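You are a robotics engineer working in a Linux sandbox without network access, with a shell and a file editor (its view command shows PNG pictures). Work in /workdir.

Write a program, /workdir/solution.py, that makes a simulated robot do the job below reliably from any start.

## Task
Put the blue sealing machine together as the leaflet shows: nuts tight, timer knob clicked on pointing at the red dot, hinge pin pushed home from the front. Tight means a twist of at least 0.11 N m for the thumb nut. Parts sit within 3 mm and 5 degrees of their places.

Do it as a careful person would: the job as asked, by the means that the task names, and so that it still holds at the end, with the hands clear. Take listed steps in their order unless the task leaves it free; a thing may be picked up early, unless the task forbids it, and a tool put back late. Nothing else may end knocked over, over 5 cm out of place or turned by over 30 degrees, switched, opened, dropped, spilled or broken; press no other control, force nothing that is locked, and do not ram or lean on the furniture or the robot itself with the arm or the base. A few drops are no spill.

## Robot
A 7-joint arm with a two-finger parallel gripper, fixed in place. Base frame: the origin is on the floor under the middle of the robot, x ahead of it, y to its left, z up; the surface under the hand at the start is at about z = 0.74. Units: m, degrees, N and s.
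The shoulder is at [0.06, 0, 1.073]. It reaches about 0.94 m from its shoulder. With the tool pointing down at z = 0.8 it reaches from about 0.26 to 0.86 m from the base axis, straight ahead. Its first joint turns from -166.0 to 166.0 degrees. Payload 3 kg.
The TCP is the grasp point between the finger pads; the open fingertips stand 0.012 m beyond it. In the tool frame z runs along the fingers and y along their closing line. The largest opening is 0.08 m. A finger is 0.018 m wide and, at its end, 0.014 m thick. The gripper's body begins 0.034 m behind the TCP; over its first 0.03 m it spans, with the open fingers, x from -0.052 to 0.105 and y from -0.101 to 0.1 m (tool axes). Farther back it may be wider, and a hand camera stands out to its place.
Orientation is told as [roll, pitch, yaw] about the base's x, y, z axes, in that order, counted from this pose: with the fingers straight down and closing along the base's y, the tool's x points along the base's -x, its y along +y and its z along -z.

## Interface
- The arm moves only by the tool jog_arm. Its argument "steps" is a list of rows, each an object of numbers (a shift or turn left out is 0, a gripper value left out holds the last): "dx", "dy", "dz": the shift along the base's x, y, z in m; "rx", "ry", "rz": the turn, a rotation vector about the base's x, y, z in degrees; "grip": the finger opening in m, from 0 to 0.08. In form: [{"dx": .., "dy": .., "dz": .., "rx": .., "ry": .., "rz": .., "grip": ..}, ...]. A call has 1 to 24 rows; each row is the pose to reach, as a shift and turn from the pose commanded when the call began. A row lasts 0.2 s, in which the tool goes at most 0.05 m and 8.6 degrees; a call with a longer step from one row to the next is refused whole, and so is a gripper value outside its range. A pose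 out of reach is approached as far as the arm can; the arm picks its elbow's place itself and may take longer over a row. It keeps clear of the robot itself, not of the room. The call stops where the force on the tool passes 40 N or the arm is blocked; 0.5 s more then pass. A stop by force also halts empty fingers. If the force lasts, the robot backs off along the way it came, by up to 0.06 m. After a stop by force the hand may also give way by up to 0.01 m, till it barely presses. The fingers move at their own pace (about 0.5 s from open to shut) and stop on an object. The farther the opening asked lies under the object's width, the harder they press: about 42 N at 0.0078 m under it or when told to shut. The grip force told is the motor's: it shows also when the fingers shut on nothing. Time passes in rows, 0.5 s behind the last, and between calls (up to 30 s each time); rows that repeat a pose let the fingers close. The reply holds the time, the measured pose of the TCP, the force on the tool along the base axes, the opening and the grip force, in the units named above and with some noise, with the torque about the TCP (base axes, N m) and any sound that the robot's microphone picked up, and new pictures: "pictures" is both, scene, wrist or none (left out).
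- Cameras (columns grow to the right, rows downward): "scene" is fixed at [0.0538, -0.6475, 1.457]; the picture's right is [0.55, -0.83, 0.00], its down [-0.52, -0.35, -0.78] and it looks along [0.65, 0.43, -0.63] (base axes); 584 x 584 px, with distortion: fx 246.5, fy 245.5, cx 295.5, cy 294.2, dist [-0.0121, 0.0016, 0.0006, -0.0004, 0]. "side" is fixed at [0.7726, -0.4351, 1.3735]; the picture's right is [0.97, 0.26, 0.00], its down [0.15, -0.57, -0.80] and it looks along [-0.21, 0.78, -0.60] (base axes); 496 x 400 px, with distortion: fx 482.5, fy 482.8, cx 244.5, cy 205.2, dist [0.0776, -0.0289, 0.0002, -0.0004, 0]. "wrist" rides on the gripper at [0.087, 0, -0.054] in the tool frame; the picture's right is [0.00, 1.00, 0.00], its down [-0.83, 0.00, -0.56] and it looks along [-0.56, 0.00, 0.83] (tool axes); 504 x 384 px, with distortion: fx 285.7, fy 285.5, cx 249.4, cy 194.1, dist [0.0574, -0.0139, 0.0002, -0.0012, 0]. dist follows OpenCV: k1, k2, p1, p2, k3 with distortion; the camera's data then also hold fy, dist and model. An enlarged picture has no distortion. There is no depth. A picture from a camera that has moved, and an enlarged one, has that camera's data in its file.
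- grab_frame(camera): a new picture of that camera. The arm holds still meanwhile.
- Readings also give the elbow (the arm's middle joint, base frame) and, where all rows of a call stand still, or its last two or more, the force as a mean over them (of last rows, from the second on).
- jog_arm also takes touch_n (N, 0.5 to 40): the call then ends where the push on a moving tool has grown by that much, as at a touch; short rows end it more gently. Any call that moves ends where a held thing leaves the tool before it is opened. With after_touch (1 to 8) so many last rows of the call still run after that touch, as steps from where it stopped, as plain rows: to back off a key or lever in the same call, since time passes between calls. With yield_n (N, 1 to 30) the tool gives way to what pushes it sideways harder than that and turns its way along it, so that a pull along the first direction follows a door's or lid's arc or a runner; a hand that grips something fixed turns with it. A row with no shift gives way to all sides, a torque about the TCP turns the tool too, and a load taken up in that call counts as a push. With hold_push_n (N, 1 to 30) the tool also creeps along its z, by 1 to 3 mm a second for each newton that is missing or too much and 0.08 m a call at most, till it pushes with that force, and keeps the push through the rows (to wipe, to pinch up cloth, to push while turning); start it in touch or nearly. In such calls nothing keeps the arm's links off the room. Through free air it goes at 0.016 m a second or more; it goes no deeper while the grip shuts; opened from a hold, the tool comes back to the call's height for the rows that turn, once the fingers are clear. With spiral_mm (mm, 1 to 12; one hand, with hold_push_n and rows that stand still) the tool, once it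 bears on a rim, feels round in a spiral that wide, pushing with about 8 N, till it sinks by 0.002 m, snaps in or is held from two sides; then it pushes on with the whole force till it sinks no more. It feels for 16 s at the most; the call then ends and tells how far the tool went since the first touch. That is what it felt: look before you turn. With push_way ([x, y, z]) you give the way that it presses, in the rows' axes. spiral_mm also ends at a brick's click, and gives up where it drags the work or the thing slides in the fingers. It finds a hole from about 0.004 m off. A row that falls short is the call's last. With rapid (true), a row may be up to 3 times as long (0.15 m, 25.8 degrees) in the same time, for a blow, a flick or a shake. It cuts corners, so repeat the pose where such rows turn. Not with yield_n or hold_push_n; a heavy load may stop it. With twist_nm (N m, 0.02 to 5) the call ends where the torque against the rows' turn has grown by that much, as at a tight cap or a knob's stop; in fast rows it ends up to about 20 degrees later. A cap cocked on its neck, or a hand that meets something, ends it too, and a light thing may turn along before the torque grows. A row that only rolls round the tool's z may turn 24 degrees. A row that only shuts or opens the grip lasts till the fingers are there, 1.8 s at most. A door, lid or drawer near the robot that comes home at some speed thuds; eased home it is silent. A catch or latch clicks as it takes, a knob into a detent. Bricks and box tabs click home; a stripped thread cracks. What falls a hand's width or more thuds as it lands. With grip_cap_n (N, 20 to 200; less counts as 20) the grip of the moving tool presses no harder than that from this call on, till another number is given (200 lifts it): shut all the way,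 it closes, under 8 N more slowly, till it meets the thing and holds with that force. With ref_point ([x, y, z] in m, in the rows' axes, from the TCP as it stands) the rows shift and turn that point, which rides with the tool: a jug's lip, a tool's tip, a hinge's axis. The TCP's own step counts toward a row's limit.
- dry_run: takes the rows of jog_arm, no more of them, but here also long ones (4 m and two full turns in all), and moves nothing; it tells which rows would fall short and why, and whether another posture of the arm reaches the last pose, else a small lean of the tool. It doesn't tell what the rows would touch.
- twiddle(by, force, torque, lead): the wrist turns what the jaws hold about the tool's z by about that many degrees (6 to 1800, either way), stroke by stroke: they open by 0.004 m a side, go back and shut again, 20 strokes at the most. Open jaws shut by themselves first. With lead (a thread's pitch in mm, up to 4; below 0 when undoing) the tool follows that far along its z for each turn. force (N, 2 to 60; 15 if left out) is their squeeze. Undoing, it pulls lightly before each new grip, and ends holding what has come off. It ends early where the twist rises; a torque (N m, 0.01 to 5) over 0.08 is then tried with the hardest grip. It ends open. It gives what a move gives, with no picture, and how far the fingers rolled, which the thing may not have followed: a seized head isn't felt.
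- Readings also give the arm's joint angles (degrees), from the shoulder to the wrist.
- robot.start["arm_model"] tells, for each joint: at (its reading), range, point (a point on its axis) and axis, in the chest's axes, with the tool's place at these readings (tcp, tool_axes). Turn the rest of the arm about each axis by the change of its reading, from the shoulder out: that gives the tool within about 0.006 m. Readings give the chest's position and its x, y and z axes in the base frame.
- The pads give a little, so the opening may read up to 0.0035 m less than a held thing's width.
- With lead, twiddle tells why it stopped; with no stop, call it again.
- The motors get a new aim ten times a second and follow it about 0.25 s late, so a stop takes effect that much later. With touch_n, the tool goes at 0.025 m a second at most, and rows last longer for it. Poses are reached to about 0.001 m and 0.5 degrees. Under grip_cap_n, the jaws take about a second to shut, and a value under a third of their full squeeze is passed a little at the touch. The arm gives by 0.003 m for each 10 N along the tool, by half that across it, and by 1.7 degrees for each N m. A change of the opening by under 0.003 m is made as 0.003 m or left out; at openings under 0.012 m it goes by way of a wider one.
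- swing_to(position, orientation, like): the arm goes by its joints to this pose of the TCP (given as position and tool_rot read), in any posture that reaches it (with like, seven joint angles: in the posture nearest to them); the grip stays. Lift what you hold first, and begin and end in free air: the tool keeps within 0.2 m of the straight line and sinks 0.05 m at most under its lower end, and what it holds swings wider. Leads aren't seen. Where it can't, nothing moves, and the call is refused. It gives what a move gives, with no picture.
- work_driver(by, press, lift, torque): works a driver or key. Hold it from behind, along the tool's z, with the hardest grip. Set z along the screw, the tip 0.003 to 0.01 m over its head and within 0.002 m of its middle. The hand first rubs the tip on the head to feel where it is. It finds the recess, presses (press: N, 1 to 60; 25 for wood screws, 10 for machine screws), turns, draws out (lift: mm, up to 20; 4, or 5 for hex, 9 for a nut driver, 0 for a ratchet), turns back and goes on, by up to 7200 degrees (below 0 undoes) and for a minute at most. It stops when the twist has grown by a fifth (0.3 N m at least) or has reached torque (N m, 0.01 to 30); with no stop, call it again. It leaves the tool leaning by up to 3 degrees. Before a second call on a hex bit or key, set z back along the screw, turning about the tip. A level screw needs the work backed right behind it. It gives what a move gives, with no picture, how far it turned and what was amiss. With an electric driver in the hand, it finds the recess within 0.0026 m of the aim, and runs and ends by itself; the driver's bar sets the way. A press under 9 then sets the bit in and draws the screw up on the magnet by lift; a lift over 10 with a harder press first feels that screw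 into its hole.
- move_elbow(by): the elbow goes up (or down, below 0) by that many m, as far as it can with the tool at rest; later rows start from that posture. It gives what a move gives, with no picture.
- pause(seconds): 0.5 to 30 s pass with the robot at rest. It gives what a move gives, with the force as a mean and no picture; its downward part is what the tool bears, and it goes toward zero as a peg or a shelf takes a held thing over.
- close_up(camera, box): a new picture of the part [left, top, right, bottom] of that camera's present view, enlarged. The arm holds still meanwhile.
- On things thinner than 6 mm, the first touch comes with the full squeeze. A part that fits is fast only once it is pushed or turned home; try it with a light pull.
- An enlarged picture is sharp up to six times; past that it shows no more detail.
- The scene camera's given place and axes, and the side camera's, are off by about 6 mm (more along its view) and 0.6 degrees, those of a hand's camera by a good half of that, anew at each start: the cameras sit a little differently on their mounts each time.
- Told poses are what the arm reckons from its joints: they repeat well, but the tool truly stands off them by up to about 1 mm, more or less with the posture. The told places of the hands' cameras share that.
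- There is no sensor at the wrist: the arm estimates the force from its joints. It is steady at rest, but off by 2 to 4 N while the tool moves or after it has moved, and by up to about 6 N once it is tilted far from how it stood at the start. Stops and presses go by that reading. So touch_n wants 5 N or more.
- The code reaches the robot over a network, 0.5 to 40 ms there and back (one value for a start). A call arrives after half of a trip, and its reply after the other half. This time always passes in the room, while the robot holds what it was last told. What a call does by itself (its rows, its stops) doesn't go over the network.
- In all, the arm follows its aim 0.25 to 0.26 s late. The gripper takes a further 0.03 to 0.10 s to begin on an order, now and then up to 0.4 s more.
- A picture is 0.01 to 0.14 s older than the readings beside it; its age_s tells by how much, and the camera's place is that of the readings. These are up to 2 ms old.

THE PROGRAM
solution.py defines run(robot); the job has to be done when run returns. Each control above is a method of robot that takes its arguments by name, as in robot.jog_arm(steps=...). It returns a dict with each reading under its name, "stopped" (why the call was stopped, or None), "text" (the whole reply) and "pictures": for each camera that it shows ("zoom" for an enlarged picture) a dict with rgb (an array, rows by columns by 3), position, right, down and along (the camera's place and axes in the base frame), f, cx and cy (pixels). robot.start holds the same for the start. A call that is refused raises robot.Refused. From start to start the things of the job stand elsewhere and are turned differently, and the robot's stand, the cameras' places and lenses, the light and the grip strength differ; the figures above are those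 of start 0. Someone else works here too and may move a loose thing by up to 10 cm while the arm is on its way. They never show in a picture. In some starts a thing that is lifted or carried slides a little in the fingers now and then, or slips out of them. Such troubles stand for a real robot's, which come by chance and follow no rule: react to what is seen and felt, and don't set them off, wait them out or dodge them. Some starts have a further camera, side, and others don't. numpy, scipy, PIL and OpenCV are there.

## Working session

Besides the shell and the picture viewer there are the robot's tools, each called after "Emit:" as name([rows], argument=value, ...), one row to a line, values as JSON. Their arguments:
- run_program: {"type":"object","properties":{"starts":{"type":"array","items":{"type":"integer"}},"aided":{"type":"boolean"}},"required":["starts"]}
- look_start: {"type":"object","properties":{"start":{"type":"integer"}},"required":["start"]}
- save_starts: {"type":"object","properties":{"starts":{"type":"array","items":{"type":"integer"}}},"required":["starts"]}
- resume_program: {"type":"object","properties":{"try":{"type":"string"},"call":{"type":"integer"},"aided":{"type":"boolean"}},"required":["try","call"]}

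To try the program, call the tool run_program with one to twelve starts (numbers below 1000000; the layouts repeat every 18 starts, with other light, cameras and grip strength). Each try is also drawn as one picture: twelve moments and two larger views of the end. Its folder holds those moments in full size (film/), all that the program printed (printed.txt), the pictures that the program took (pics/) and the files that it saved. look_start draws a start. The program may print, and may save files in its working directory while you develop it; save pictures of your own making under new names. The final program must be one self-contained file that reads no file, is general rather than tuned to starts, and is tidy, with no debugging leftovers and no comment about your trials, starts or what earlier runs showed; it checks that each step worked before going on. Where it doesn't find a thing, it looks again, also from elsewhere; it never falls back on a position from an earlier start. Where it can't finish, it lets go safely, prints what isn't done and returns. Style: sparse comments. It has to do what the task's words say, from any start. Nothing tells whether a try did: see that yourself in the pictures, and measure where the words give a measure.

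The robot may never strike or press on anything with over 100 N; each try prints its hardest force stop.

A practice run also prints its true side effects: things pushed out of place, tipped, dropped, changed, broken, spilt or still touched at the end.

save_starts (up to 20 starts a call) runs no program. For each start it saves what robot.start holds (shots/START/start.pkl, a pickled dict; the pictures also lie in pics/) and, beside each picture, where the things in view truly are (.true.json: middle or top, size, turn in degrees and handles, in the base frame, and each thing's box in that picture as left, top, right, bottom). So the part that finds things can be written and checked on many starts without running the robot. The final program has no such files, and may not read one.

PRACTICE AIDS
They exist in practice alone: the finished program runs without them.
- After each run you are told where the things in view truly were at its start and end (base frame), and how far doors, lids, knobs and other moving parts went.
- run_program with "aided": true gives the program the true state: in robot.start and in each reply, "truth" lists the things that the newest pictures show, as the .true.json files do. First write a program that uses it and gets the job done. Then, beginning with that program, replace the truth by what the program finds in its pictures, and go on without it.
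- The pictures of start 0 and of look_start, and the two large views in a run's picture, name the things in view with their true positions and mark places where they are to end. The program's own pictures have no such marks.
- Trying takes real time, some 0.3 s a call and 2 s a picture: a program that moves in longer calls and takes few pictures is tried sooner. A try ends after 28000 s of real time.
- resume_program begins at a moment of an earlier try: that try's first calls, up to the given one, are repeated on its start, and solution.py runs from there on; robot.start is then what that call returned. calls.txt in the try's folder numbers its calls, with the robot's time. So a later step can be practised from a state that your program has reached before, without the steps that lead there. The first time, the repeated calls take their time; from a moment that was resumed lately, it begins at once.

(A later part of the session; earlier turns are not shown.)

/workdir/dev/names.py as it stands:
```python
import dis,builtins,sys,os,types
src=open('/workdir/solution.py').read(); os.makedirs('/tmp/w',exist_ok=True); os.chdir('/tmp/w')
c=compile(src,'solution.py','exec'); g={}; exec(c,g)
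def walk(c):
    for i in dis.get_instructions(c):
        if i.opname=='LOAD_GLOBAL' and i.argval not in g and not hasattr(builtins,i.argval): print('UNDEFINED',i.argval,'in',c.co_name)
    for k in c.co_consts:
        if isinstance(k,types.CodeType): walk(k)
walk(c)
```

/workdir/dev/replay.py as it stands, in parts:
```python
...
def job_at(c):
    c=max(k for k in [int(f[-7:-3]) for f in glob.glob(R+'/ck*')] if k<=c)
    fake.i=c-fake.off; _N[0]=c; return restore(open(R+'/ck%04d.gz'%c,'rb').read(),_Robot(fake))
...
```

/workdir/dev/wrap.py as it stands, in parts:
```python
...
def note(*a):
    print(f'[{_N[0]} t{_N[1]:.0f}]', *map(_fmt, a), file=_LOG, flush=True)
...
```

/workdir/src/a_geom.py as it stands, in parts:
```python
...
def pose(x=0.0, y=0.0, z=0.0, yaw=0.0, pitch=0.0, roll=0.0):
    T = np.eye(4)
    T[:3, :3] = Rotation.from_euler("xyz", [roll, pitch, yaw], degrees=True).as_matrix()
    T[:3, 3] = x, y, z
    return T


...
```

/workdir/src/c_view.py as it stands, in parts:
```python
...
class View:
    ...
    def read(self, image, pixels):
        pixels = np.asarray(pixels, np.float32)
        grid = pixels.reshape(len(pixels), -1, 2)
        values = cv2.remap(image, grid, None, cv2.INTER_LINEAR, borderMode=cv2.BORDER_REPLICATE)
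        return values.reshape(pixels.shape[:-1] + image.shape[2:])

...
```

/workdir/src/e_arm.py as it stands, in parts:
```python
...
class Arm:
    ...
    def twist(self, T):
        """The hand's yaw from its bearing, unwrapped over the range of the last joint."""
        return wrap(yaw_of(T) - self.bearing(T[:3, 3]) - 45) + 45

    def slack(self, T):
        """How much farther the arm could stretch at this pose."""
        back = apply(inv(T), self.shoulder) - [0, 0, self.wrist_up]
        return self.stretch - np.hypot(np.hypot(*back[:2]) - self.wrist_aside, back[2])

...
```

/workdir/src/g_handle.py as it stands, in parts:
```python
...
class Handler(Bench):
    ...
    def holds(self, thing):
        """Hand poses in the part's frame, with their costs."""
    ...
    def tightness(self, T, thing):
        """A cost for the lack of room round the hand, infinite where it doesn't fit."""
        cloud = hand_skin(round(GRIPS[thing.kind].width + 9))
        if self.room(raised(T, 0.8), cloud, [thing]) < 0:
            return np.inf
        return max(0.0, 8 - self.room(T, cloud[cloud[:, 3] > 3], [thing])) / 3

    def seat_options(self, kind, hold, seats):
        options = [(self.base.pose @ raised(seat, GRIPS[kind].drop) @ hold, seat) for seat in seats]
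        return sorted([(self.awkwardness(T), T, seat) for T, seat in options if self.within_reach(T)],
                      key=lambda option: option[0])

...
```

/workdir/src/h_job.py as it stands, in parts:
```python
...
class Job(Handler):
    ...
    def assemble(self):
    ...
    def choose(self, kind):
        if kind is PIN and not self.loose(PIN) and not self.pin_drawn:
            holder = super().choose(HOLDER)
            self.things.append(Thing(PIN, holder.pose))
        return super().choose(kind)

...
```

```bash
cd /workdir && cat src/c_view.py src/d_find.py; cat dev/wrap.py dev/replay.py dev/res.sh dev/mk.sh dev/lib.py
```

```text
# ---------------------------------------------------------------- pictures and edge fitting

class Camera:
    """What is learnt about a camera: the correction to its told pose, and how it shows the table."""

    def __init__(self):
        self.mount, self.doubt, self.wood = np.zeros(6), 6.0, None


class View:
    def __init__(self, picture, camera, to_hand=None, opening=None):
        self.rgb = np.asarray(picture["rgb"])
        self.height, self.width = self.rgb.shape[:2]
        self.focal = np.array([picture["f"], picture.get("fy") or picture["f"]], float)
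        self.centre = np.array([picture["cx"], picture["cy"]], float) - 0.5
        self.dist = np.zeros(5) if picture.get("dist") is None else np.array(picture["dist"], float)
        self.told = np.eye(4)
        axes = np.column_stack([picture["right"], picture["down"], picture["along"]])
        self.told[:3, :3] = Rotation.from_matrix(axes).as_matrix()
        self.told[:3, 3] = np.array(picture["position"]) * 1000
        self.camera, self.hand = camera, None if to_hand is None else self.told @ to_hand
        self.fingers = [] if to_hand is None else [(finger_shape(opening), self.hand)]
        self.tone = np.log(cv2.GaussianBlur(self.rgb.astype(np.float32), (0, 0), 0.7) + 20)

    @property
    def pose(self):
        return self.told @ nudge(self.camera.mount)

    @cached_property
    def colours(self):
        return colour_maps(self.rgb, wood_of([self]) if self.camera.wood is None else self.camera.wood)

    @cached_property
    def clear(self):
        """Which pixels the fingers leave free."""
        rows, columns = np.mgrid[2:self.height:4, 2:self.width:4]
        rays = (np.c_[columns.ravel(), rows.ravel()] - self.centre) / self.focal
        points = apply(self.pose, 200 * np.c_[rays, np.ones(len(rays))])
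        free = np.ones(len(points), np.uint8)
        for shape, T in self.fingers:
            free[shape.hides(T, self.pose[:3, 3], points, 2.0)] = 0
        return cv2.resize(free.reshape(rows.shape), (self.width, self.height), interpolation=cv2.INTER_NEAREST) > 0

    @cached_property
    def edges(self):
        """Thin edge strength for eight directions of the edge's normal."""
        dx, dy = (cv2.Sobel(self.tone, cv2.CV_32F, k, 1 - k, scale=1 / 8) for k in (1, 0))
        slopes = np.stack([np.linalg.norm(float(np.cos(t)) * dx + float(np.sin(t)) * dy, axis=2)
                           for t in np.arange(8) * np.pi / 8])
        slopes = np.maximum(slopes - np.roll(slopes, 4, axis=0), 0)
        return np.stack([(s / (cv2.dilate(s, np.ones((3, 3))) + 0.02)) ** 2 for s in slopes])

    def project(self, points):
        local = apply(inv(self.pose), points)
        depth = np.maximum(local[..., 2], 1.0)
        x, y = (local[..., 0] / depth).clip(-2, 2), (local[..., 1] / depth).clip(-2, 2)
        k1, k2, p1, p2, k3 = self.dist
        r2 = np.minimum(x * x + y * y, 3.0)
        gain = 1 + r2 * (k1 + r2 * (k2 + r2 * k3))
        u = x * gain + 2 * p1 * x * y + p2 * (r2 + 2 * x * x)
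        v = y * gain + p1 * (r2 + 2 * y * y) + 2 * p2 * x * y
        return np.stack([u, v], -1) * self.focal + self.centre

    def inside(self, pixels, border=3):
        return ((pixels >= border) & (pixels <= [self.width - 1 - border, self.height - 1 - border])).all(-1)

    def read(self, image, pixels):
        pixels = np.asarray(pixels, np.float32)
        grid = pixels.reshape(len(pixels), -1, 2)
        values = cv2.remap(image, grid, None, cv2.INTER_LINEAR, borderMode=cv2.BORDER_REPLICATE)
        return values.reshape(pixels.shape[:-1] + image.shape[2:])

    def shows(self, points, others=(), margin=1.0):
        eye = self.pose[:3, 3]
        seen = self.inside(self.project(points))
        for shape, T in self.fingers + list(others):
            seen[seen] = ~shape.hides(T, eye, points[seen], margin)
        return seen

    def edges_of(self, shape, T, others=()):
        """Visible samples in the shape's frame, with their pixels, normals and pixels per mm."""
        eye = self.pose[:3, 3]
        sight = shape.points - apply(inv(T), eye)
        aside = np.cross(shape.tangents, unit(sight))
        local = shape.points + unit(aside) * shape.radii[:, None]
        points = apply(T, local)
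        seen = self.shows(points, others) & (np.linalg.norm(aside, axis=1) > 0.2)
        seen[seen] = ~shape.hides(T, eye, points[seen], -0.12)
        pixels = self.project(points[seen])
        along = unit(self.project(apply(T, local[seen] + 0.1 * shape.tangents[seen])) - pixels)
        scale = self.focal[0] / np.linalg.norm(sight[seen], axis=1)
        return local[seen], pixels, along[:, ::-1] * [1, -1], scale

    def match(self, shape, T, reach, others=()):
        """For each visible sample, the likeliest picture edge within `reach` mm."""
        local, pixels, normals, scale = self.edges_of(shape, T, others)
        if not len(local):
            return local, pixels, normals, scale, scale
        span = np.clip(reach * scale, 2.0, 40.0)
        steps = np.arange(-np.ceil(span.max()) - 1.5, np.ceil(span.max()) + 2, 0.5)
        line = pixels[:, None] + steps[:, None] * normals[:, None]
        aside = normals[:, None, ::-1] * [1, -1]
        profile = sum(self.read(self.tone, line + k * aside) for k in (-1.3, 0, 1.3)) / 3
        light = np.exp(profile)
        slope = np.linalg.norm(light[:, 2:] - light[:, :-2], axis=2)
        contrast = np.linalg.norm(profile[:, 3:-1] - profile[:, 1:-3], axis=2)
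        left, mid, right = slope[:, :-2], slope[:, 1:-1], slope[:, 2:]
        offsets = steps[2:-2] + 0.25 * (right - left) / np.maximum(2 * mid - left - right, 1e-6)
        peak = (mid > left) & (mid >= right) & (np.abs(steps[2:-2]) <= span[:, None])
        merit = peak * contrast / (contrast + 0.15) * np.exp(-(steps[2:-2] / span[:, None]) ** 2)
        best = np.arange(len(local)), merit.argmax(1)
        weight = peak[best] * np.clip((contrast[best] - 0.025) / 0.06, 0, 1)
        return local, pixels + (offsets[best] * peak[best])[:, None] * normals, normals, scale, weight


def adjust(sights, sigma, reaches, start=None):
    """Robust least squares over edge matches.

    sights(x) lists (view, shape, pose, others) for parameters x; sigma is the prior on each parameter.
    Returns x, the share of visible samples that lie on an edge (for the worse of the first two
    parameters) and their number.
    """
    sigma = np.asarray(sigma, float)
    x = np.zeros(len(sigma)) if start is None else start

    def misses(x):
        return np.concatenate([((view.project(apply(T, m[0])) - m[1]) * m[2]).sum(1)
                               for (view, _, T, _), m in zip(sights(x), matches)])

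    for reach in reaches:
        matches = [view.match(shape, T, reach, others) for view, shape, T, others in sights(x)]
        scale, weight = (np.concatenate([m[k] for m in matches]) for k in (3, 4))
        if len(weight) < 8:
            return x, 0.0, 0
        origin, base = x.copy(), misses(x)
        J = np.column_stack([(misses(x + 0.01 * e) - base) / 0.01 for e in np.eye(len(x))])
        for shrink in (1.0, 0.7, 0.5, 0.35, 0.25):
            miss = base + J @ (x - origin)
            w = weight / (1 + (miss / np.maximum(0.5, 0.6 * shrink * reach * scale)) ** 2) ** 2 / 4
            x = x - np.linalg.solve(J.T * w @ J + np.diag(sigma ** -2), J.T * w @ miss + x / sigma ** 2)
    good = (np.abs(misses(x)) < np.maximum(0.9, 0.35 * scale)) & (weight > 0.3)
    bearing = (J[:, :2] / scale[:, None]) ** 2 + 0.02
    return x, float((good @ bearing / bearing.sum(0)).min()), int(good.sum())


# ---------------------------------------------------------------- finding things

def hues(rgb):
    level = np.log(cv2.GaussianBlur(np.asarray(rgb, np.float32), (0, 0), 0.6) + 4)
    return np.dstack([level[..., 0] - level[..., 1], level[..., 1] - level[..., 2], level[..., 1]])


def wood_of(views):
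    """The table's colour, against which all others are judged."""
    pixels = np.vstack([hues(view.rgb).reshape(-1, 3)[::7] for view in views])
    wood = pixels[(pixels[:, 0] > 0.08) & (pixels[:, 1] > 0.18)]
    wood = wood if len(wood) else pixels
    return np.r_[np.median(wood[:, :2], axis=0), np.percentile(wood[:, 2], 75)]


def ramp(value, low, high):
    return np.clip((value - low) / (high - low), 0, 1)


def colour_maps(rgb, wood):
    warm, yellow, light = np.moveaxis(hues(rgb) - np.float32(wood), 2, 0)
    grey = ramp(warm + yellow, -0.18, -0.34) * ramp(warm + yellow, -1.05, -0.85) * ramp(warm, 0.2, 0.05)
    return {
        "blue": ramp(warm + yellow, -0.85, -1.05) * ramp(yellow, -0.45, -0.55),
        "grey": grey,
        "pale": grey * ramp(light, -1.1, -0.7),
        "dark": grey * ramp(light, -0.2, -0.55),
        "black": ramp(light, -0.85, -1.25) * ramp(yellow, -0.08, -0.18) * ramp(warm + yellow, -0.95, -0.75),
        "tan": ramp(cv2.blur(warm + yellow, (3, 3)), 0.06, 0.17) * ramp(yellow, 0.6, 0.4),
        "brass": ramp(yellow, 0.2, 0.4) * ramp(warm, -0.3, -0.2) * ramp(yellow - warm, 0.15, 0.3),
        "red": ramp(warm - yellow, 0.3, 0.5) * ramp(warm, 0.2, 0.4),
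    }


def pick_pixels(image, pixels, *layer):
    height, width = image.shape[-2:]
    rows, columns = (pixels[..., 1] + 0.5).clip(0, height - 1), (pixels[..., 0] + 0.5).clip(0, width - 1)
    return image[(*layer, rows.astype(int), columns.astype(int))]


def tint(view, colour, points):
    """How well the picture shows a colour at these points: 0.5 where it can't tell."""
    pixels = view.project(points)
    value = pick_pixels(view.colours[colour.lstrip("-")], pixels)
    known = view.inside(pixels, 1) & pick_pixels(view.clear, pixels)
    return np.where(known, 1 - value if colour[0] == "-" else value, 0.5)


def colour_merit(view, kind, T, others=()):
    merit = 1.0
    for colour, local in kind.probes:
        points = apply(T, local)
        seen = view.shows(points, others, -1)
        if colour[0] == "-" or kind is HOLDER:
            seen &= ~kind.shape.hides(T, view.pose[:3, 3], points, -1 if kind is HOLDER else 1)
        merit *= tint(view, colour, points[seen]).mean() if seen.any() else 0.8 if colour[0] == "-" else 0.25
    return merit


def spot(view, kind, lie, around, radius, count):
    """Poses near a point, resting as `lie`, whose colours agree best with the picture."""
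    colour, anchor, extent = kind.seed
    anchor = apply(lie, anchor)
    grid = np.mgrid[-radius:radius:kind.grain[0], -radius:radius:kind.grain[0]].reshape(2, -1).T
    grid = grid[np.hypot(*grid.T) <= radius] + around[:2]
    seeds = np.c_[grid, np.full(len(grid), anchor[2])]
    seeds = seeds[tint(view, colour, seeds) > 0.5]
    if extent:
        seeds = seeds[tint(view, colour, seeds[:, None] + ring(extent, 0, 12)).mean(1) < 0.62]
    yaws = np.arange(0, 360 if 5 < tilt_of(lie) < 175 else kind.fold or 1, kind.grain[1])
    turns = Rotation.from_euler("z", yaws[:, None], degrees=True).as_matrix()
    at, turn = (index.ravel() for index in np.indices((len(seeds), len(yaws))))
    merit = np.ones(len(at))
    for colour, local in kind.probes:
        offsets = (apply(lie, local) - anchor) @ turns.transpose(0, 2, 1)
        merit *= np.concatenate([tint(view, colour, seeds[a, None] + offsets[t]).mean(1)
                                 for a, t in zip(*(np.array_split(i, len(at) // 20000 + 1) for i in (at, turn)))])
        keep = np.argsort(-merit, kind="stable")[:max(3000, len(merit) // 6)]
        keep = keep[merit[keep] > 0.08]
        at, turn, merit = at[keep], turn[keep], merit[keep]
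    found = []
    while len(at) and len(found) < count:
        found.append(pose(*seeds[at[0]], yaws[turn[0]]) @ pose(*-anchor) @ lie)
        apart = np.abs(wrap((yaws[turn] - yaws[turn[0]]) * 360 / (kind.fold or 360)))
        keep = (np.linalg.norm(seeds[at] - seeds[at[0]], axis=1) > 10 + kind.size / 20) | (apart > 30)
        at, turn = at[keep], turn[keep]
    return found


def scan(view, shape, place, sigma, others=()):
    """The parameters of place(), within a few sigma, that lay most of a shape's edges on the picture's."""
    best = np.zeros((1, len(sigma)))
    local, pixels, normals, scale = view.edges_of(shape, place(best[0]), others)
    if len(local) < 8:
        return best[0]
    J = np.stack([view.project(apply(place(0.1 * e), local)) - pixels for e in np.eye(len(sigma))]) / 0.1
    facing = np.round(np.arctan2(normals[:, 1], normals[:, 0]) * 8 / np.pi).astype(int) % 8
    random = np.random.default_rng(0)
    for spread in (1.0, 0.5, 0.25, 0.1):
        blur = max(0.6, 0.2 * spread * max(sigma[:2]) * np.median(scale))
        maps = np.stack([cv2.GaussianBlur(layer, (0, 0), blur) for layer in view.edges])
        tries = (best[:, None] + random.normal(size=(len(best), 3000 // len(best), len(sigma))) * sigma * spread)
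        tries = np.vstack([best, *tries])
        merit = pick_pixels(maps, pixels + np.tensordot(tries, J, 1), facing).mean(1)
        best = tries[np.argsort(-merit * (1 - 0.006 * ((tries / sigma) ** 2).sum(1)))[:24]]
    return best[0]


def locate(views, kind, T, sigma, others=(), pivot=None):
    """Fits a pose near T; sigma bounds its shifts and turns about the pivot.

    Returns the pose and the share of the edges in view that were found.
    """
    pivot = pose(*apply(T, kind.middle), yaw_of(T)) if pivot is None else pivot
    held, sigma = inv(pivot) @ T, np.asarray(sigma, float)

    def place(x):
        return pivot @ nudge(x) @ held

    start = scan(views[0], kind.shape, place, sigma, others)
    x, share, count = adjust(lambda x: [(view, kind.shape, place(x), others) for view in views],
                             sigma, (1.5, 0.8, 0.5), start)
    return place(x), share * min(1.0, count / 25)


def pointed(view, T):
    """The knob's pose, turned so that its pointer lies on the brightest radius of its top."""
    turns = [T @ pose(yaw=yaw) for yaw in range(0, 360, 3)]
    lines = np.array([apply(turned, along(-7, -2.5, (-0.6, 0, 0.6), 17.1, 6)) for turned in turns])
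    return turns[view.read(view.tone, view.project(lines)).mean((1, 2)).argmax()]


def detect(view, kind, lies, around, radius, others=(), count=5):
    """Things of a kind that rest near a point in one of these ways, the likeliest first."""
    things = []
    for lie in lies:
        for T in spot(view, kind, lie, around, radius, count):
            turn = 0.8 * kind.grain[1] if kind.fold or tilt_of(lie) % 180 else 0.01
            doubt = view.camera.doubt
            sigma = [doubt + kind.size / 60, doubt + kind.size / 150, doubt, doubt / 12, doubt / 12, turn]
            T, share = locate([view], kind, T, sigma, others)
            in_view = view.shows(apply(T, kind.shape.points), others).mean()
            things.append(Thing(kind, T, share * np.sqrt(colour_merit(view, kind, T, others) * min(1, in_view + 0.3))))
    return distinct(things)


def distinct(things):
    kept = []
    for thing in sorted(things, key=lambda t: -t.merit):
        if all(np.linalg.norm(thing.middle - other.middle) > 14 + thing.kind.size / 12 for other in kept):
            kept.append(thing)
    return kept

# ======== dev wrapper
import time, pickle, traceback, os
np.set_printoptions(precision=2, suppress=True, linewidth=200)
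_LOG = open('log.txt', 'w'); _N = [0, 0.0]; _FITS = []; _T0 = time.time(); _TRUTH = {}
def _fmt(a):
    if isinstance(a, np.ndarray) and a.shape == (4, 4):
        return '<%.1f %.1f %.1f|r%.1f p%.1f y%.1f>' % (*a[:3, 3], *Rotation.from_matrix(a[:3, :3]).as_euler('xyz', degrees=True))
    return '%.2f' % a if isinstance(a, (float, np.floating)) else str(a)
def note(*a):
    print(f'[{_N[0]} t{_N[1]:.0f}]', *map(_fmt, a), file=_LOG, flush=True)
class _Robot:
    def __init__(s, r): s._r = r; s.start = r.start; s.Refused = r.Refused; s._f = open('replies.txt', 'w'); s._p = open('replies.pkl', 'wb'); pickle.dump(r.start, s._p)
    def __getattr__(s, n):
        def call(**k):
            _N[0] += 1; r = getattr(s._r, n)(**k); _N[1] = r.get('t', _N[1])
            pickle.dump((n, k, {**r, 'pictures': {c: {a: b for a, b in p.items() if a != 'rgb'} for c, p in r.get('pictures', {}).items()}}), s._p); s._p.flush()
            if n not in ('close_up', 'grab_frame'):
                print(_N[0], n, {a: b for a, b in k.items() if a != 'steps'}, len(k.get('steps', [])), ' | '.join(l for l in r['text'].split('\n') if not l.startswith(('chest', 'elbow'))), file=s._f, flush=True)
            return r
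        return call
def shot(name, views, items):
    ims = []
    for v in views:
        im = (255 * (v.rgb[:, :, ::-1] / 255.) ** 0.7).astype(np.uint8).copy()
        for it in items:
            for p in v.edges_of(*it)[1]: im[int(round(p[1])), int(round(p[0]))] = (0, 255, 0); im[int(round(p[1])), int(round(p[0])) + 1] = (0, 255, 0)
        cv2.putText(im, f'{_N[0]} {name}', (4, 14), 0, .5, (255, 255, 255)); ims.append(cv2.resize(im, (504, 384)))
    cv2.imwrite(f'v{_N[0]:04d}_{name.split()[0]}.jpg', np.hstack(ims), [1, 88])
_locate = locate
def locate(views, kind, T, sigma, others=(), pivot=None):
    import sys
    R, share = _locate(views, kind, T, sigma, others, pivot)
    who = sys._getframe(1).f_code.co_name
    if who not in ('detect', '<listcomp>', 'calibrate'):
        note('  ', who, kind.name.split()[-1], R, 'moved', inv(T) @ R, share)
        shot(f'{kind.name.split()[-1]} {share:.2f}', views, [(kind.shape, R, others)])
    return R, share
class _P(pickle.Pickler):
    def persistent_id(s, o):
        if isinstance(o, Kind): return 'K' + o.name
        if isinstance(o, _Robot): return 'R'
        if isinstance(o, type) and globals().get(o.__name__) is o and o.__name__ in ('Job', 'Arm', 'Thing', 'Camera'): return 'C' + o.__name__
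def checkpoint(job):
    import gzip
    steps = job.steps; job.steps = len(steps)
    with gzip.open(f'ck{_N[0]:04d}.gz', 'wb') as f: _P(f).dump(job)
    job.steps = steps
def restore(data, robot):
    import gzip, io
    class U(pickle.Unpickler):
        def persistent_load(s, i):
            return robot if i == 'R' else globals()[i[1:]] if i[0] == 'C' else next(k for k in globals().values() if isinstance(k, Kind) and k.name == i[1:])
    old = U(io.BytesIO(gzip.decompress(data))).load()
    init = Arm.__init__; Arm.__init__ = lambda s, r: None; job = Job(robot); Arm.__init__ = init
    steps = job.steps[-old.steps:]; job.__dict__.update(old.__dict__); job.steps = steps
    return job
_run = run
def run(robot):
    try: _run(_Robot(robot))
    except Exception: note(traceback.format_exc()); print(traceback.format_exc()[-600:])
    note('end', time.time() - _T0, time.process_time())
# usage: exec after setting RUN; gives job_at(call), view_at(call)
import os,glob,pickle
R=f'/workdir/runs/{RUN}'; os.makedirs('/tmp/w',exist_ok=True); os.chdir('/tmp/w')
exec(open('/workdir/dev/lib.py').read()); exec(open('/workdir/dev/wrap.py').read()); _LOG=sys.stdout
class Fake:
    Refused=type('Refused',(Exception,),{})
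    def __init__(s):
        f=open(R+'/replies.pkl','rb'); s.start=pickle.load(f); s.L=[]
        P=[p for p in sorted(glob.glob(R+'/pics/*.png'),key=lambda p:int(p.split('/')[-1].split('_')[0])) if not p.split('/')[-1].startswith('000_')]
        try:
            while True: s.L.append(pickle.load(f))
        except EOFError: pass
        W=[p for e in s.L for p in e[2]['pictures'].values()]
        for p,fn in zip(W,P[-len(W):]): p['file']=fn
        s.off=min([int(f[-7:-3]) for f in glob.glob(R+'/ck*')]) if 'arm_model' not in s.start or 'b64decode' in open(R+'/solution.py').read() else 0; s.i=0
    def get(s,i):
        n,k,r=s.L[i]
        for p in r['pictures'].values(): p['rgb']=cv2.imread(p['file'])[:,:,::-1]
        return n,k,r
    def __getattr__(s,name):
        def call(**k):
            n,_,r=s.get(s.i); s.i+=1; assert n==name,('diverged',s.i+s.off,n,name); return r
        return call
fake=Fake()
def job_at(c):
    c=max(k for k in [int(f[-7:-3]) for f in glob.glob(R+'/ck*')] if k<=c)
    fake.i=c-fake.off; _N[0]=c; return restore(open(R+'/ck%04d.gz'%c,'rb').read(),_Robot(fake))
def view_at(job,c):
    n,k,r=fake.get(c-1-fake.off); a=job.arm
    o=next(e[2]['grip_width'] for e in fake.L[c-1-fake.off::-1] if 'grip_width' in e[2])*1000
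    return View(list(r['pictures'].values())[0],a.camera,a.from_lens@pose(*a.pads),o)
#!/bin/bash
# res.sh RUN CALL : builds a solution.py that goes on from that checkpoint
cd /workdir; python - <<P > /tmp/res.py
import base64
print("def run(robot):\n    import base64\n    _N[0]=$2\n    restore(base64.b64decode(%r), robot).assemble()" % base64.b64encode(open('runs/$1/ck%04d.gz' % $2,'rb').read()))
P
dev/mk.sh /tmp/res.py
#!/bin/bash
cd /workdir; cat src/*.py $1 dev/wrap.py > solution.py; python dev/names.py
import pickle, sys, glob, time
for f in sorted(glob.glob('/workdir/src/[a-y]*.py')): exec(compile(open(f).read(),f,'exec'))
np.set_printoptions(precision=2,suppress=True,linewidth=170)
def draw(v,items,sc=1,gain=1):
    im=cv2.resize(v.rgb[:,:,::-1].copy(),None,fx=sc,fy=sc,interpolation=cv2.INTER_CUBIC)
    if gain!=1: im=(255*(im/255.)**(1/gain)).astype(np.uint8)
    for it in items:
        _,px,_,_=v.edges_of(*it)
        for p in px:
            q=(p+0.5)*sc-0.5; im[int(round(q[1])),int(round(q[0]))]=(0,255,0)
    return im
def mont(ims,cols,fn='/workdir/pics/m.png'):
    h=max(i.shape[0] for i in ims); w=max(i.shape[1] for i in ims)
    W=np.zeros((h*((len(ims)+cols-1)//cols),w*cols,3),np.uint8)
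    for k,i in enumerate(ims): W[k//cols*h:k//cols*h+i.shape[0],k%cols*w:k%cols*w+i.shape[1]]=i
    cv2.imwrite(fn,W)
TRUE={'sealer base':(BASE,pose(19.5,0,9.8)),'insulating bar':(BAR,pose(z=-2.5)),'heating wire':(WIRE,pose(z=-1)),'wire cover':(COVER,pose(z=-4.4)),'clamp plate':(PLATE,pose(z=-1.5)),
 'thumb nut':(NUT,pose(z=-7.5)),'timer knob':(KNOB,pose(z=-8.5)),'pressing arm':(LEVER,pose(-136.5,0,5)),'pin block':(HOLDER,pose(0,0,6,90)@pose(-15.5)),'sealer leaflet':(LEAFLET,pose(0,-93,-133))}
def true_pose(t): return pose(*np.array(t['centre'])*1000,t['yaw'])@TRUE[t['name']][1]
import json
def load(run,cam,opening=80):
    out=[]
    for f in sorted(glob.glob(f'/workdir/runs/{run}/pics/*.png')):
        if 'scene' in f or 'side' in f: continue
        out.append(f)
    return out
def view_of(f,cam,H=None,opening=80):
    p=json.load(open(f[:-4]+'.json')); p['rgb']=cv2.imread(f)[:,:,::-1]
    v=View(p,cam)
    if H is not None: v=View(p,cam,H,opening)
    return v
```

```bash
cd /workdir && ls runs | tail -5; tail -45 runs/013_start17/log.txt | cut -c1-260
```

```text
012_start17
012_start27
012_start28
013_start17
013_start28
[770 t902]    screw_on nut <681.7 63.4 798.9|r0.0 p0.1 y18.2> moved <0.1 0.1 0.2|r-0.0 p0.0 y-0.0> 0.76
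[770 t902] nut height -3.75 0.76 -80 80
[786 t918] tighten [(15.8, -0.06), (15.8, 0.09), (15.8, -0.02), (15.8, 0.06), (15.8, 0.0), (15.8, 0.04), (15.8, 0.0), (15.8, -0.01), (15.8, 0.06), (15.8, -0.03), (15.8, 0.02), (15.8, -0.05), (15.8, 0.05), (15.8, -0.03)] 31.00 False
[793 t926]    refit_base base <717.9 111.9 798.4|r-0.1 p0.0 y-101.8> moved <0.0 0.0 0.0|r0.0 p0.0 y0.0> 0.00
[793 t926]    screw_on nut <681.6 63.3 798.4|r0.0 p0.0 y18.2> moved <-0.0 0.0 -0.6|r-0.0 p-0.0 y-0.0> 0.80
[793 t926] nut height -4.33 0.80 -80 80
[809 t943] tighten [(16.7, -0.02), (16.7, -0.13), (16.7, -0.11), (16.7, -0.02), (16.7, 0.0), (16.7, 0.02), (16.7, -0.06), (16.7, 0.0), (16.7, -0.1), (16.7, -0.08), (16.7, -0.01), (16.7, -0.06), (16.7, -0.09), (16.7, -0.13)] 30.90 False
[816 t952]    refit_base base <717.9 111.9 798.4|r-0.1 p0.0 y-101.8> moved <0.0 0.0 0.0|r0.0 p0.0 y0.0> 0.00
[816 t952]    screw_on nut <681.6 63.4 798.5|r0.0 p0.1 y18.2> moved <0.0 0.1 0.2|r-0.0 p0.0 y-0.0> 0.78
[816 t952] nut height -4.16 0.78 -80 80
[832 t968] tighten [(15.8, -0.01), (15.8, -0.12), (15.8, 0.05), (15.8, -0.06), (15.8, -0.05), (15.8, 0.04), (15.8, -0.03), (15.8, 0.0), (15.8, 0.07), (15.8, 0.1), (15.8, 0.14), (15.8, -0.07), (15.8, -0.07), (15.8, 0.03)] 31.10 False
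[839 t977]    refit_base base <717.9 111.9 798.4|r-0.1 p0.0 y-101.8> moved <0.0 0.0 0.0|r0.0 p0.0 y0.0> 0.00
[839 t977]    screw_on nut <681.5 63.2 798.2|r0.0 p0.0 y18.2> moved <-0.2 -0.1 -0.3|r-0.0 p-0.0 y0.0> 0.78
[839 t977] nut height -4.50 0.78 -80 80
[855 t993] tighten [(15.8, 0.03), (15.8, -0.02), (15.8, 0.0), (15.8, -0.07), (15.8, -0.11), (15.8, 0.02), (15.8, 0.04), (15.8, 0.08), (15.8, 0.01), (15.8, -0.04), (15.8, -0.04), (15.8, 0.06), (15.8, -0.02), (15.8, -0.08)] 30.80 False
[860 t1002] TROUBLE the thumb nut doesn't come tight
[860 t1002] STEP 4 thumb nut
[883 t1070] candidate thumb nut <615.2 -621.1 740.7|r0.0 p-0.0 y0.0> 0.34
[886 t1075] candidate thumb nut <526.8 -751.2 749.2|r-0.9 p90.0 y-47.5> 0.31
[900 t1099] candidate thumb nut <595.4 -600.5 761.3|r-179.5 p90.0 y121.2> 0.45
[903 t1104] candidate thumb nut <602.5 -617.4 740.4|r-0.0 p-0.0 y0.0> 0.42
[914 t1120] TROUBLE no thumb nut is to be seen
[914 t1120] Traceback (most recent call last):
  File "solution.py", line 1580, in run
    try: _run(_Robot(robot))
         ~~~~^^^^^^^^^^^^^^^
  File "solution.py", line 1520, in run
    job.assemble()
    ~~~~~~~~~~~~^^
  File "solution.py", line 1329, in assemble
    fit(self.fetch(kind, seats))
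        ~~~~~~~~~~^^^^^^^^^^^^^
  File "solution.py", line 1289, in fetch
    thing = self.choose(kind)
  File "solution.py", line 1486, in choose
    return super().choose(kind)
           ~~~~~~~~~~~~~~^^^^^^
  File "solution.py", line 1277, in choose
    self.search(kind, self.last_seen)
    ~~~~~~~~~~~^^^^^^^^^^^^^^^^^^^^^^
  File "solution.py", line 1101, in search
    raise Missing(f"no {kind.name} is to be seen")
<run_path>.Missing: no thumb nut is to be seen

[914 t1120] end 1753.01 96.52
```

```bash
cd /workdir && awk -F'[[ ]' '$2>=480 && $2<=640' runs/013_start17/log.txt | cut -c1-230
```

```text
[489 t595] tighten [(16.7, -0.16), (16.1, 0.05), (16.1, 0.18), (16.4, 0.2), (17.0, 0.09), (17.0, -0.08), (16.4, -0.07), (16.4, 0.09), (17.0, 0.1), (17.0, 0.02), (16.4, -0.09), (16.1, 0.31), (17.0, 0.12), (17.0, 0.04)] 30.90 False
[493 t597]    refit_base base <717.7 112.1 797.9|r-0.0 p-0.1 y-101.8> moved <-0.0 -0.2 0.2|r0.0 p-0.0 y-0.0> 0.82
[493 t597]    inspect nut <753.1 160.7 802.9|r-0.1 p0.2 y18.2> moved <-0.7 0.2 0.8|r-0.0 p0.1 y-0.0> 0.96
[493 t597] INSPECT thumb nut <-0.7 0.2 0.8|r-0.0 p0.1 y-0.0> 0.96
[493 t597] STEP 4 thumb nut
[496 t608] candidate thumb nut <487.3 -83.7 740.1|r-0.0 p-0.0 y-0.0> 0.65
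[499 t613] examine thumb nut <490.1 -82.3 740.5|r-0.0 p0.0 y-0.8> 0.98
[503 t620] examine thumb nut <490.0 -82.3 741.4|r0.0 p0.0 y-1.4> 0.98
[506 t622]    take nut <490.1 -82.3 740.8|r0.1 p0.0 y-1.4> moved <0.2 0.0 -0.6|r0.1 p0.0 y0.0> 0.96
[509 t626] take thumb nut hold <0.0 0.0 14.6|r0.0 p0.0 y15.0> err <0.2 0.3 0.1|r-0.2 p-0.1 y-0.1> 16.10 31.50
[510 t627] TROUBLE stopped in row 4: the held thing left the tool; the commanded pose is now the measured one
[510 t627] STEP 4 thumb nut
[512 t631] candidate thumb nut <474.4 -109.5 755.8|r-180.0 p0.0 y0.0> 0.76
[515 t634] examine thumb nut <473.0 -109.3 740.2|r-0.0 p-0.0 y0.0> 0.88
[518 t636] examine thumb nut <473.1 -110.0 739.9|r-0.0 p-0.0 y-0.6> 0.84
[521 t638]    take nut <473.2 -109.3 738.1|r0.0 p-0.0 y-0.6> moved <0.1 0.7 -1.8|r0.0 p-0.0 y-0.0> 0.74
[524 t642] take thumb nut hold <-0.0 0.0 14.6|r0.0 p0.0 y15.0> err <0.6 0.5 0.2|r0.1 p0.0 y-0.0> 16.10 31.00
[527 t645]    refit_held nut <681.6 63.3 860.0|r-0.2 p0.1 y18.1> moved <-0.2 -0.0 -0.1|r0.0 p-0.0 y-0.0> 0.50
[527 t645]    refit_held nut <681.5 63.2 860.4|r0.2 p-0.7 y18.1> moved <-0.3 -0.1 0.2|r0.3 p-0.9 y-0.0> 0.45
[527 t645]    refit_held nut <682.9 63.9 862.0|r4.2 p-15.7 y17.6> moved <1.2 0.2 1.9|r4.4 p-15.8 y-0.6> 0.62
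[527 t645]    refit_base base <717.3 112.0 798.3|r-0.0 p-0.0 y-101.8> moved <0.1 -0.4 0.4|r-0.0 p0.0 y0.0> 0.93
[531 t647]    refit_held nut <680.8 63.8 819.1|r-0.1 p-0.3 y18.3> moved <-0.0 0.3 0.0|r-0.1 p-0.6 y0.1> 0.75
[531 t647]    refit_base base <717.9 112.3 798.0|r-0.1 p0.0 y-101.9> moved <-0.4 0.5 -0.3|r-0.0 p0.1 y-0.1> 0.68
[534 t650] lined <0.0 -0.0 -0.4|r-0.2 p0.1 y0.1>
[537 t652]    refit_held nut <680.5 63.6 807.6|r-0.4 p0.2 y18.3> moved <-0.0 0.3 0.1|r-0.3 p-0.0 y0.1> 0.68
[537 t652]    refit_held nut <680.3 63.2 808.5|r4.6 p-0.9 y16.9> moved <-0.4 -0.0 0.9|r4.8 p-1.1 y-1.4> 0.71
[537 t652]    refit_held nut <681.1 63.7 808.2|r2.8 p-6.2 y17.7> moved <0.6 0.2 0.6|r2.9 p-6.5 y-0.5> 0.65
[537 t652] nut on <-1.2 0.1 5.2|r-0.5 p0.2 y0.2> [-2.1 -1.2  2.1] stopped in row 8: the force on the tool changed by as much as was asked; the commanded pose now lies on the row's line, as far along as the tool got
[540 t653]    refit_base base <717.9 111.9 798.4|r-0.1 p0.0 y-101.8> moved <0.4 0.1 0.4|r0.0 p-0.0 y0.0> 0.94
[540 t653]    screw_on nut <680.7 62.7 799.4|r-0.4 p0.2 y18.3> moved <0.1 -0.3 -8.5|r0.1 p-0.0 y0.0> 0.79
[540 t653] nut height -3.28 0.79 -80 80
[556 t669] tighten [(15.8, -0.04), (15.8, 0.01), (15.8, -0.1), (15.8, 0.03), (15.8, 0.22), (15.8, 0.02), (15.8, 0.14), (15.8, 0.04), (15.8, -0.07), (15.8, 0.05), (15.8, -0.01), (15.8, 0.15), (15.8, -0.04), (15.8, -0.03)] 30.70 Fal
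[563 t677]    refit_base base <717.9 111.9 798.4|r-0.1 p0.0 y-101.8> moved <0.1 0.0 0.0|r-0.0 p-0.0 y0.0> 0.38
[563 t677]    screw_on nut <681.9 63.6 798.6|r-0.0 p0.1 y18.2> moved <0.4 0.2 -0.8|r-0.0 p0.0 y-0.0> 0.71
[563 t677] nut height -4.05 0.71 -80 80
[579 t694] tighten [(16.7, 0.11), (16.7, 0.16), (16.7, 0.05), (16.7, -0.11), (16.7, -0.17), (16.7, -0.01), (16.7, 0.0), (16.7, -0.01), (16.7, 0.05), (16.7, 0.06), (16.7, 0.05), (16.7, 0.03), (16.7, 0.01), (16.7, -0.09)] 31.10 Fals
[586 t702]    refit_base base <717.9 111.9 798.4|r-0.1 p0.0 y-101.8> moved <0.0 0.0 0.0|r0.0 p0.0 y0.0> 0.00
[586 t702]    screw_on nut <681.5 63.2 798.5|r0.0 p0.0 y18.2> moved <-0.2 -0.1 -0.1|r0.0 p-0.0 y0.0> 0.76
[586 t702] nut height -4.15 0.76 -80 80
[602 t718] tighten [(16.7, -0.05), (16.7, -0.02), (16.7, -0.06), (16.7, -0.01), (16.7, -0.03), (16.7, -0.04), (16.7, 0.0), (16.7, 0.05), (16.7, 0.01), (16.7, 0.02), (16.7, 0.07), (16.7, 0.09), (16.7, 0.03), (16.7, 0.08)] 30.90 Fal
[609 t727]    refit_base base <717.9 111.9 798.4|r-0.1 p0.0 y-101.8> moved <0.0 0.0 0.0|r0.0 p0.0 y0.0> 0.00
[609 t727]    screw_on nut <681.5 63.2 799.2|r0.1 p0.0 y18.2> moved <-0.2 -0.1 0.7|r0.0 p-0.0 y0.0> 0.79
[609 t727] nut height -3.47 0.79 -80 80
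[625 t744] tighten [(15.8, 0.14), (15.8, 0.07), (15.8, 0.05), (15.8, -0.01), (15.8, 0.03), (15.8, 0.04), (15.8, 0.05), (15.8, -0.04), (15.8, 0.11), (15.8, 0.08), (15.8, -0.1), (15.8, -0.04), (15.8, 0.03), (15.8, 0.0)] 31.10 False
[632 t752]    refit_base base <717.9 111.9 798.4|r-0.1 p0.0 y-101.8> moved <0.0 -0.0 0.0|r0.0 p0.0 y0.0> 0.00
[632 t752]    screw_on nut <681.5 63.3 797.9|r0.0 p0.0 y18.2> moved <-0.1 -0.0 -1.3|r-0.0 p-0.0 y0.0> 0.67
[632 t752] nut height -4.74 0.67 -80 80
```

```bash
cd /workdir && ls runs/013_start17/v05[0-4]* && python - <<'E'
import cv2,glob,numpy as np
fs=[sorted(glob.glob(f'runs/013_start17/v0{n}*'))[0] for n in (518,521,531,540)]
ims=[cv2.imread(f) for f in fs]; w=max(i.shape[1] for i in ims)
cv2.imwrite('pics/m.png',np.vstack([np.pad(i,((0,0),(0,w-i.shape[1]),(0,0))) for i in ims]))
print(fs)
E
```

```text
runs/013_start17/v0503_ex.jpg
runs/013_start17/v0506_nut.jpg
runs/013_start17/v0515_ex.jpg
runs/013_start17/v0518_ex.jpg
runs/013_start17/v0521_nut.jpg
runs/013_start17/v0527_base.jpg
runs/013_start17/v0527_nut.jpg
runs/013_start17/v0531_base.jpg
runs/013_start17/v0531_nut.jpg
runs/013_start17/v0537_nut.jpg
runs/013_start17/v0540_base.jpg
runs/013_start17/v0540_nut.jpg
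['runs/013_start17/v0518_ex.jpg', 'runs/013_start17/v0521_nut.jpg', 'runs/013_start17/v0531_base.jpg', 'runs/013_start17/v0540_base.jpg']
```

View /workdir/pics/m.png

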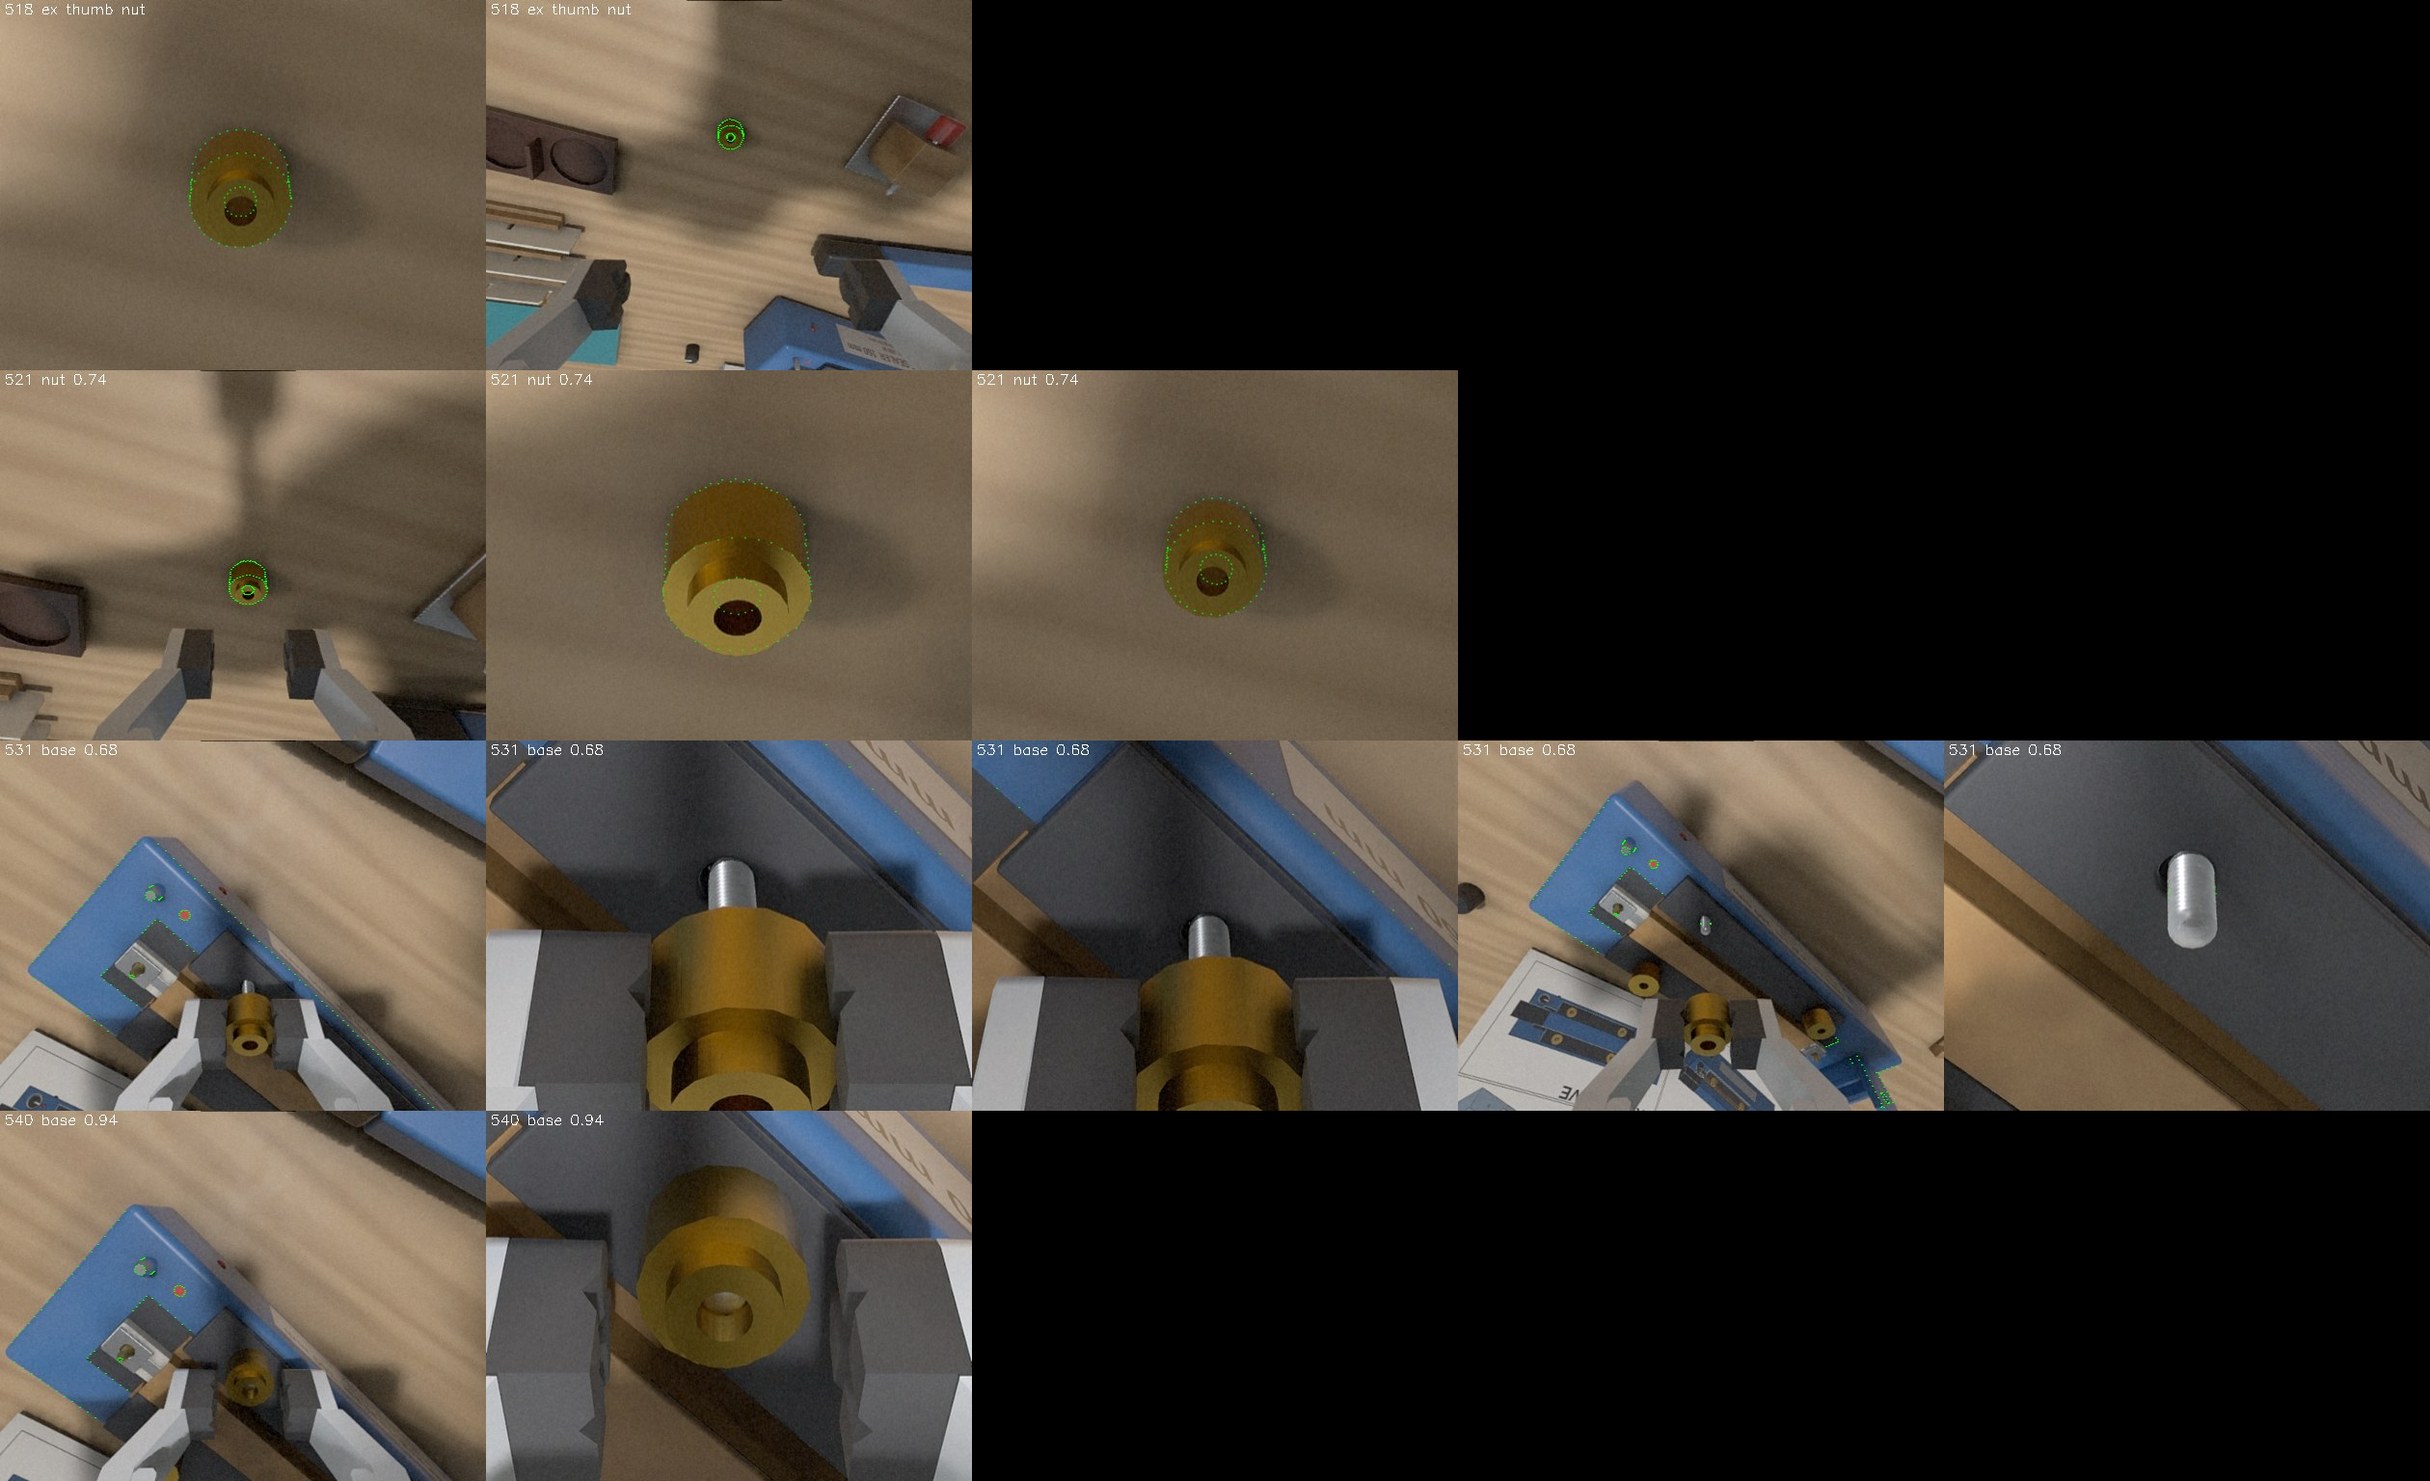

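```bash
cd /workdir && cat > /tmp/x.py <<'E'
def run(robot):
    job = Job(robot); job.steps = job.steps[-3:]; job.assemble()
E
dev/mk.sh /tmp/x.py
cat > /tmp/t.py <<'E'
RUN='013_start28'
exec(open('/workdir/dev/replay.py').read())
job=job_at(92); kind,seats,_=job.steps[0]; print(kind.name)
for t in job.things: note(t.kind.name,t.pose,t.fitted)
th=job.choose(kind)
for cost,hold in list(job.holds(th))[:3]+list(job.holds(th))[39:42]:
    note(cost,hold,job.arm.slack(th.pose@hold),job.arm.twist(th.pose@hold),job.tightness(th.pose@hold,th),[(round(c,1),job.tightness(T,th)) for c,T,s in job.seat_options(kind,hold,seats)])
E
python /tmp/t.py
```

```text
clamp plate
[92 t0] base <792.9 163.9 799.3|r0.1 p-0.1 y-96.9> False
[92 t0] leaflet <867.4 220.1 743.2|r0.0 p-0.0 y-98.0> False
[92 t0] pressing arm <633.7 326.4 761.4|r-0.0 p0.0 y-137.6> False
[92 t0] pin block <483.2 44.3 767.9|r-0.0 p0.0 y33.2> False
[92 t0] clamp plate <654.5 417.3 753.3|r0.0 p-0.0 y5.2> False
[92 t0] clamp plate <639.2 591.3 753.7|r-0.0 p0.0 y5.1> False
[92 t0] insulating bar <793.1 163.9 799.2|r-0.1 p0.1 y83.0> True
[92 t0] wire cover <792.5 163.8 799.3|r0.0 p-0.0 y-97.0> True
[92 t0] heating wire <793.0 164.0 804.2|r-0.1 p0.1 y83.1> True
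[92 t0] thumb nut <699.4 109.2 741.4|r0.0 p-0.0 y0.0> False
[92 t0] thumb nut <704.9 62.5 741.5|r0.0 p0.0 y-0.0> False
[92 t0] thumb nut <609.2 -11.8 741.6|r-0.0 p0.0 y-0.0> False
[92 t0] thumb nut <621.6 -65.9 741.4|r0.0 p0.0 y0.0> False
[92 t0] 0.00 <-6.0 0.0 9.4|r-0.0 p0.0 y0.0> 77.75 -30.07 0.00 [(0.7, inf)]
[92 t0] 3.00 <-7.1 0.0 9.7|r0.0 p-6.0 y0.0> 95.24 -30.11 0.00 [(0.7, inf)]
[92 t0] 3.00 <-4.9 0.0 9.7|r-0.0 p6.0 y0.0> 58.96 -30.02 0.00 [(0.7, inf)]
[92 t0] 0.00 <6.0 0.0 9.4|r0.0 p0.0 y180.0> 67.48 150.40 0.00 [(0.7, inf)]
[92 t0] 3.00 <7.1 -0.0 9.7|r0.0 p-6.0 y180.0> 48.57 150.45 0.00 [(0.7, inf)]
[92 t0] 3.00 <4.9 -0.0 9.7|r0.0 p6.0 y180.0> 85.08 150.36 0.00 [(0.7, inf)]
```

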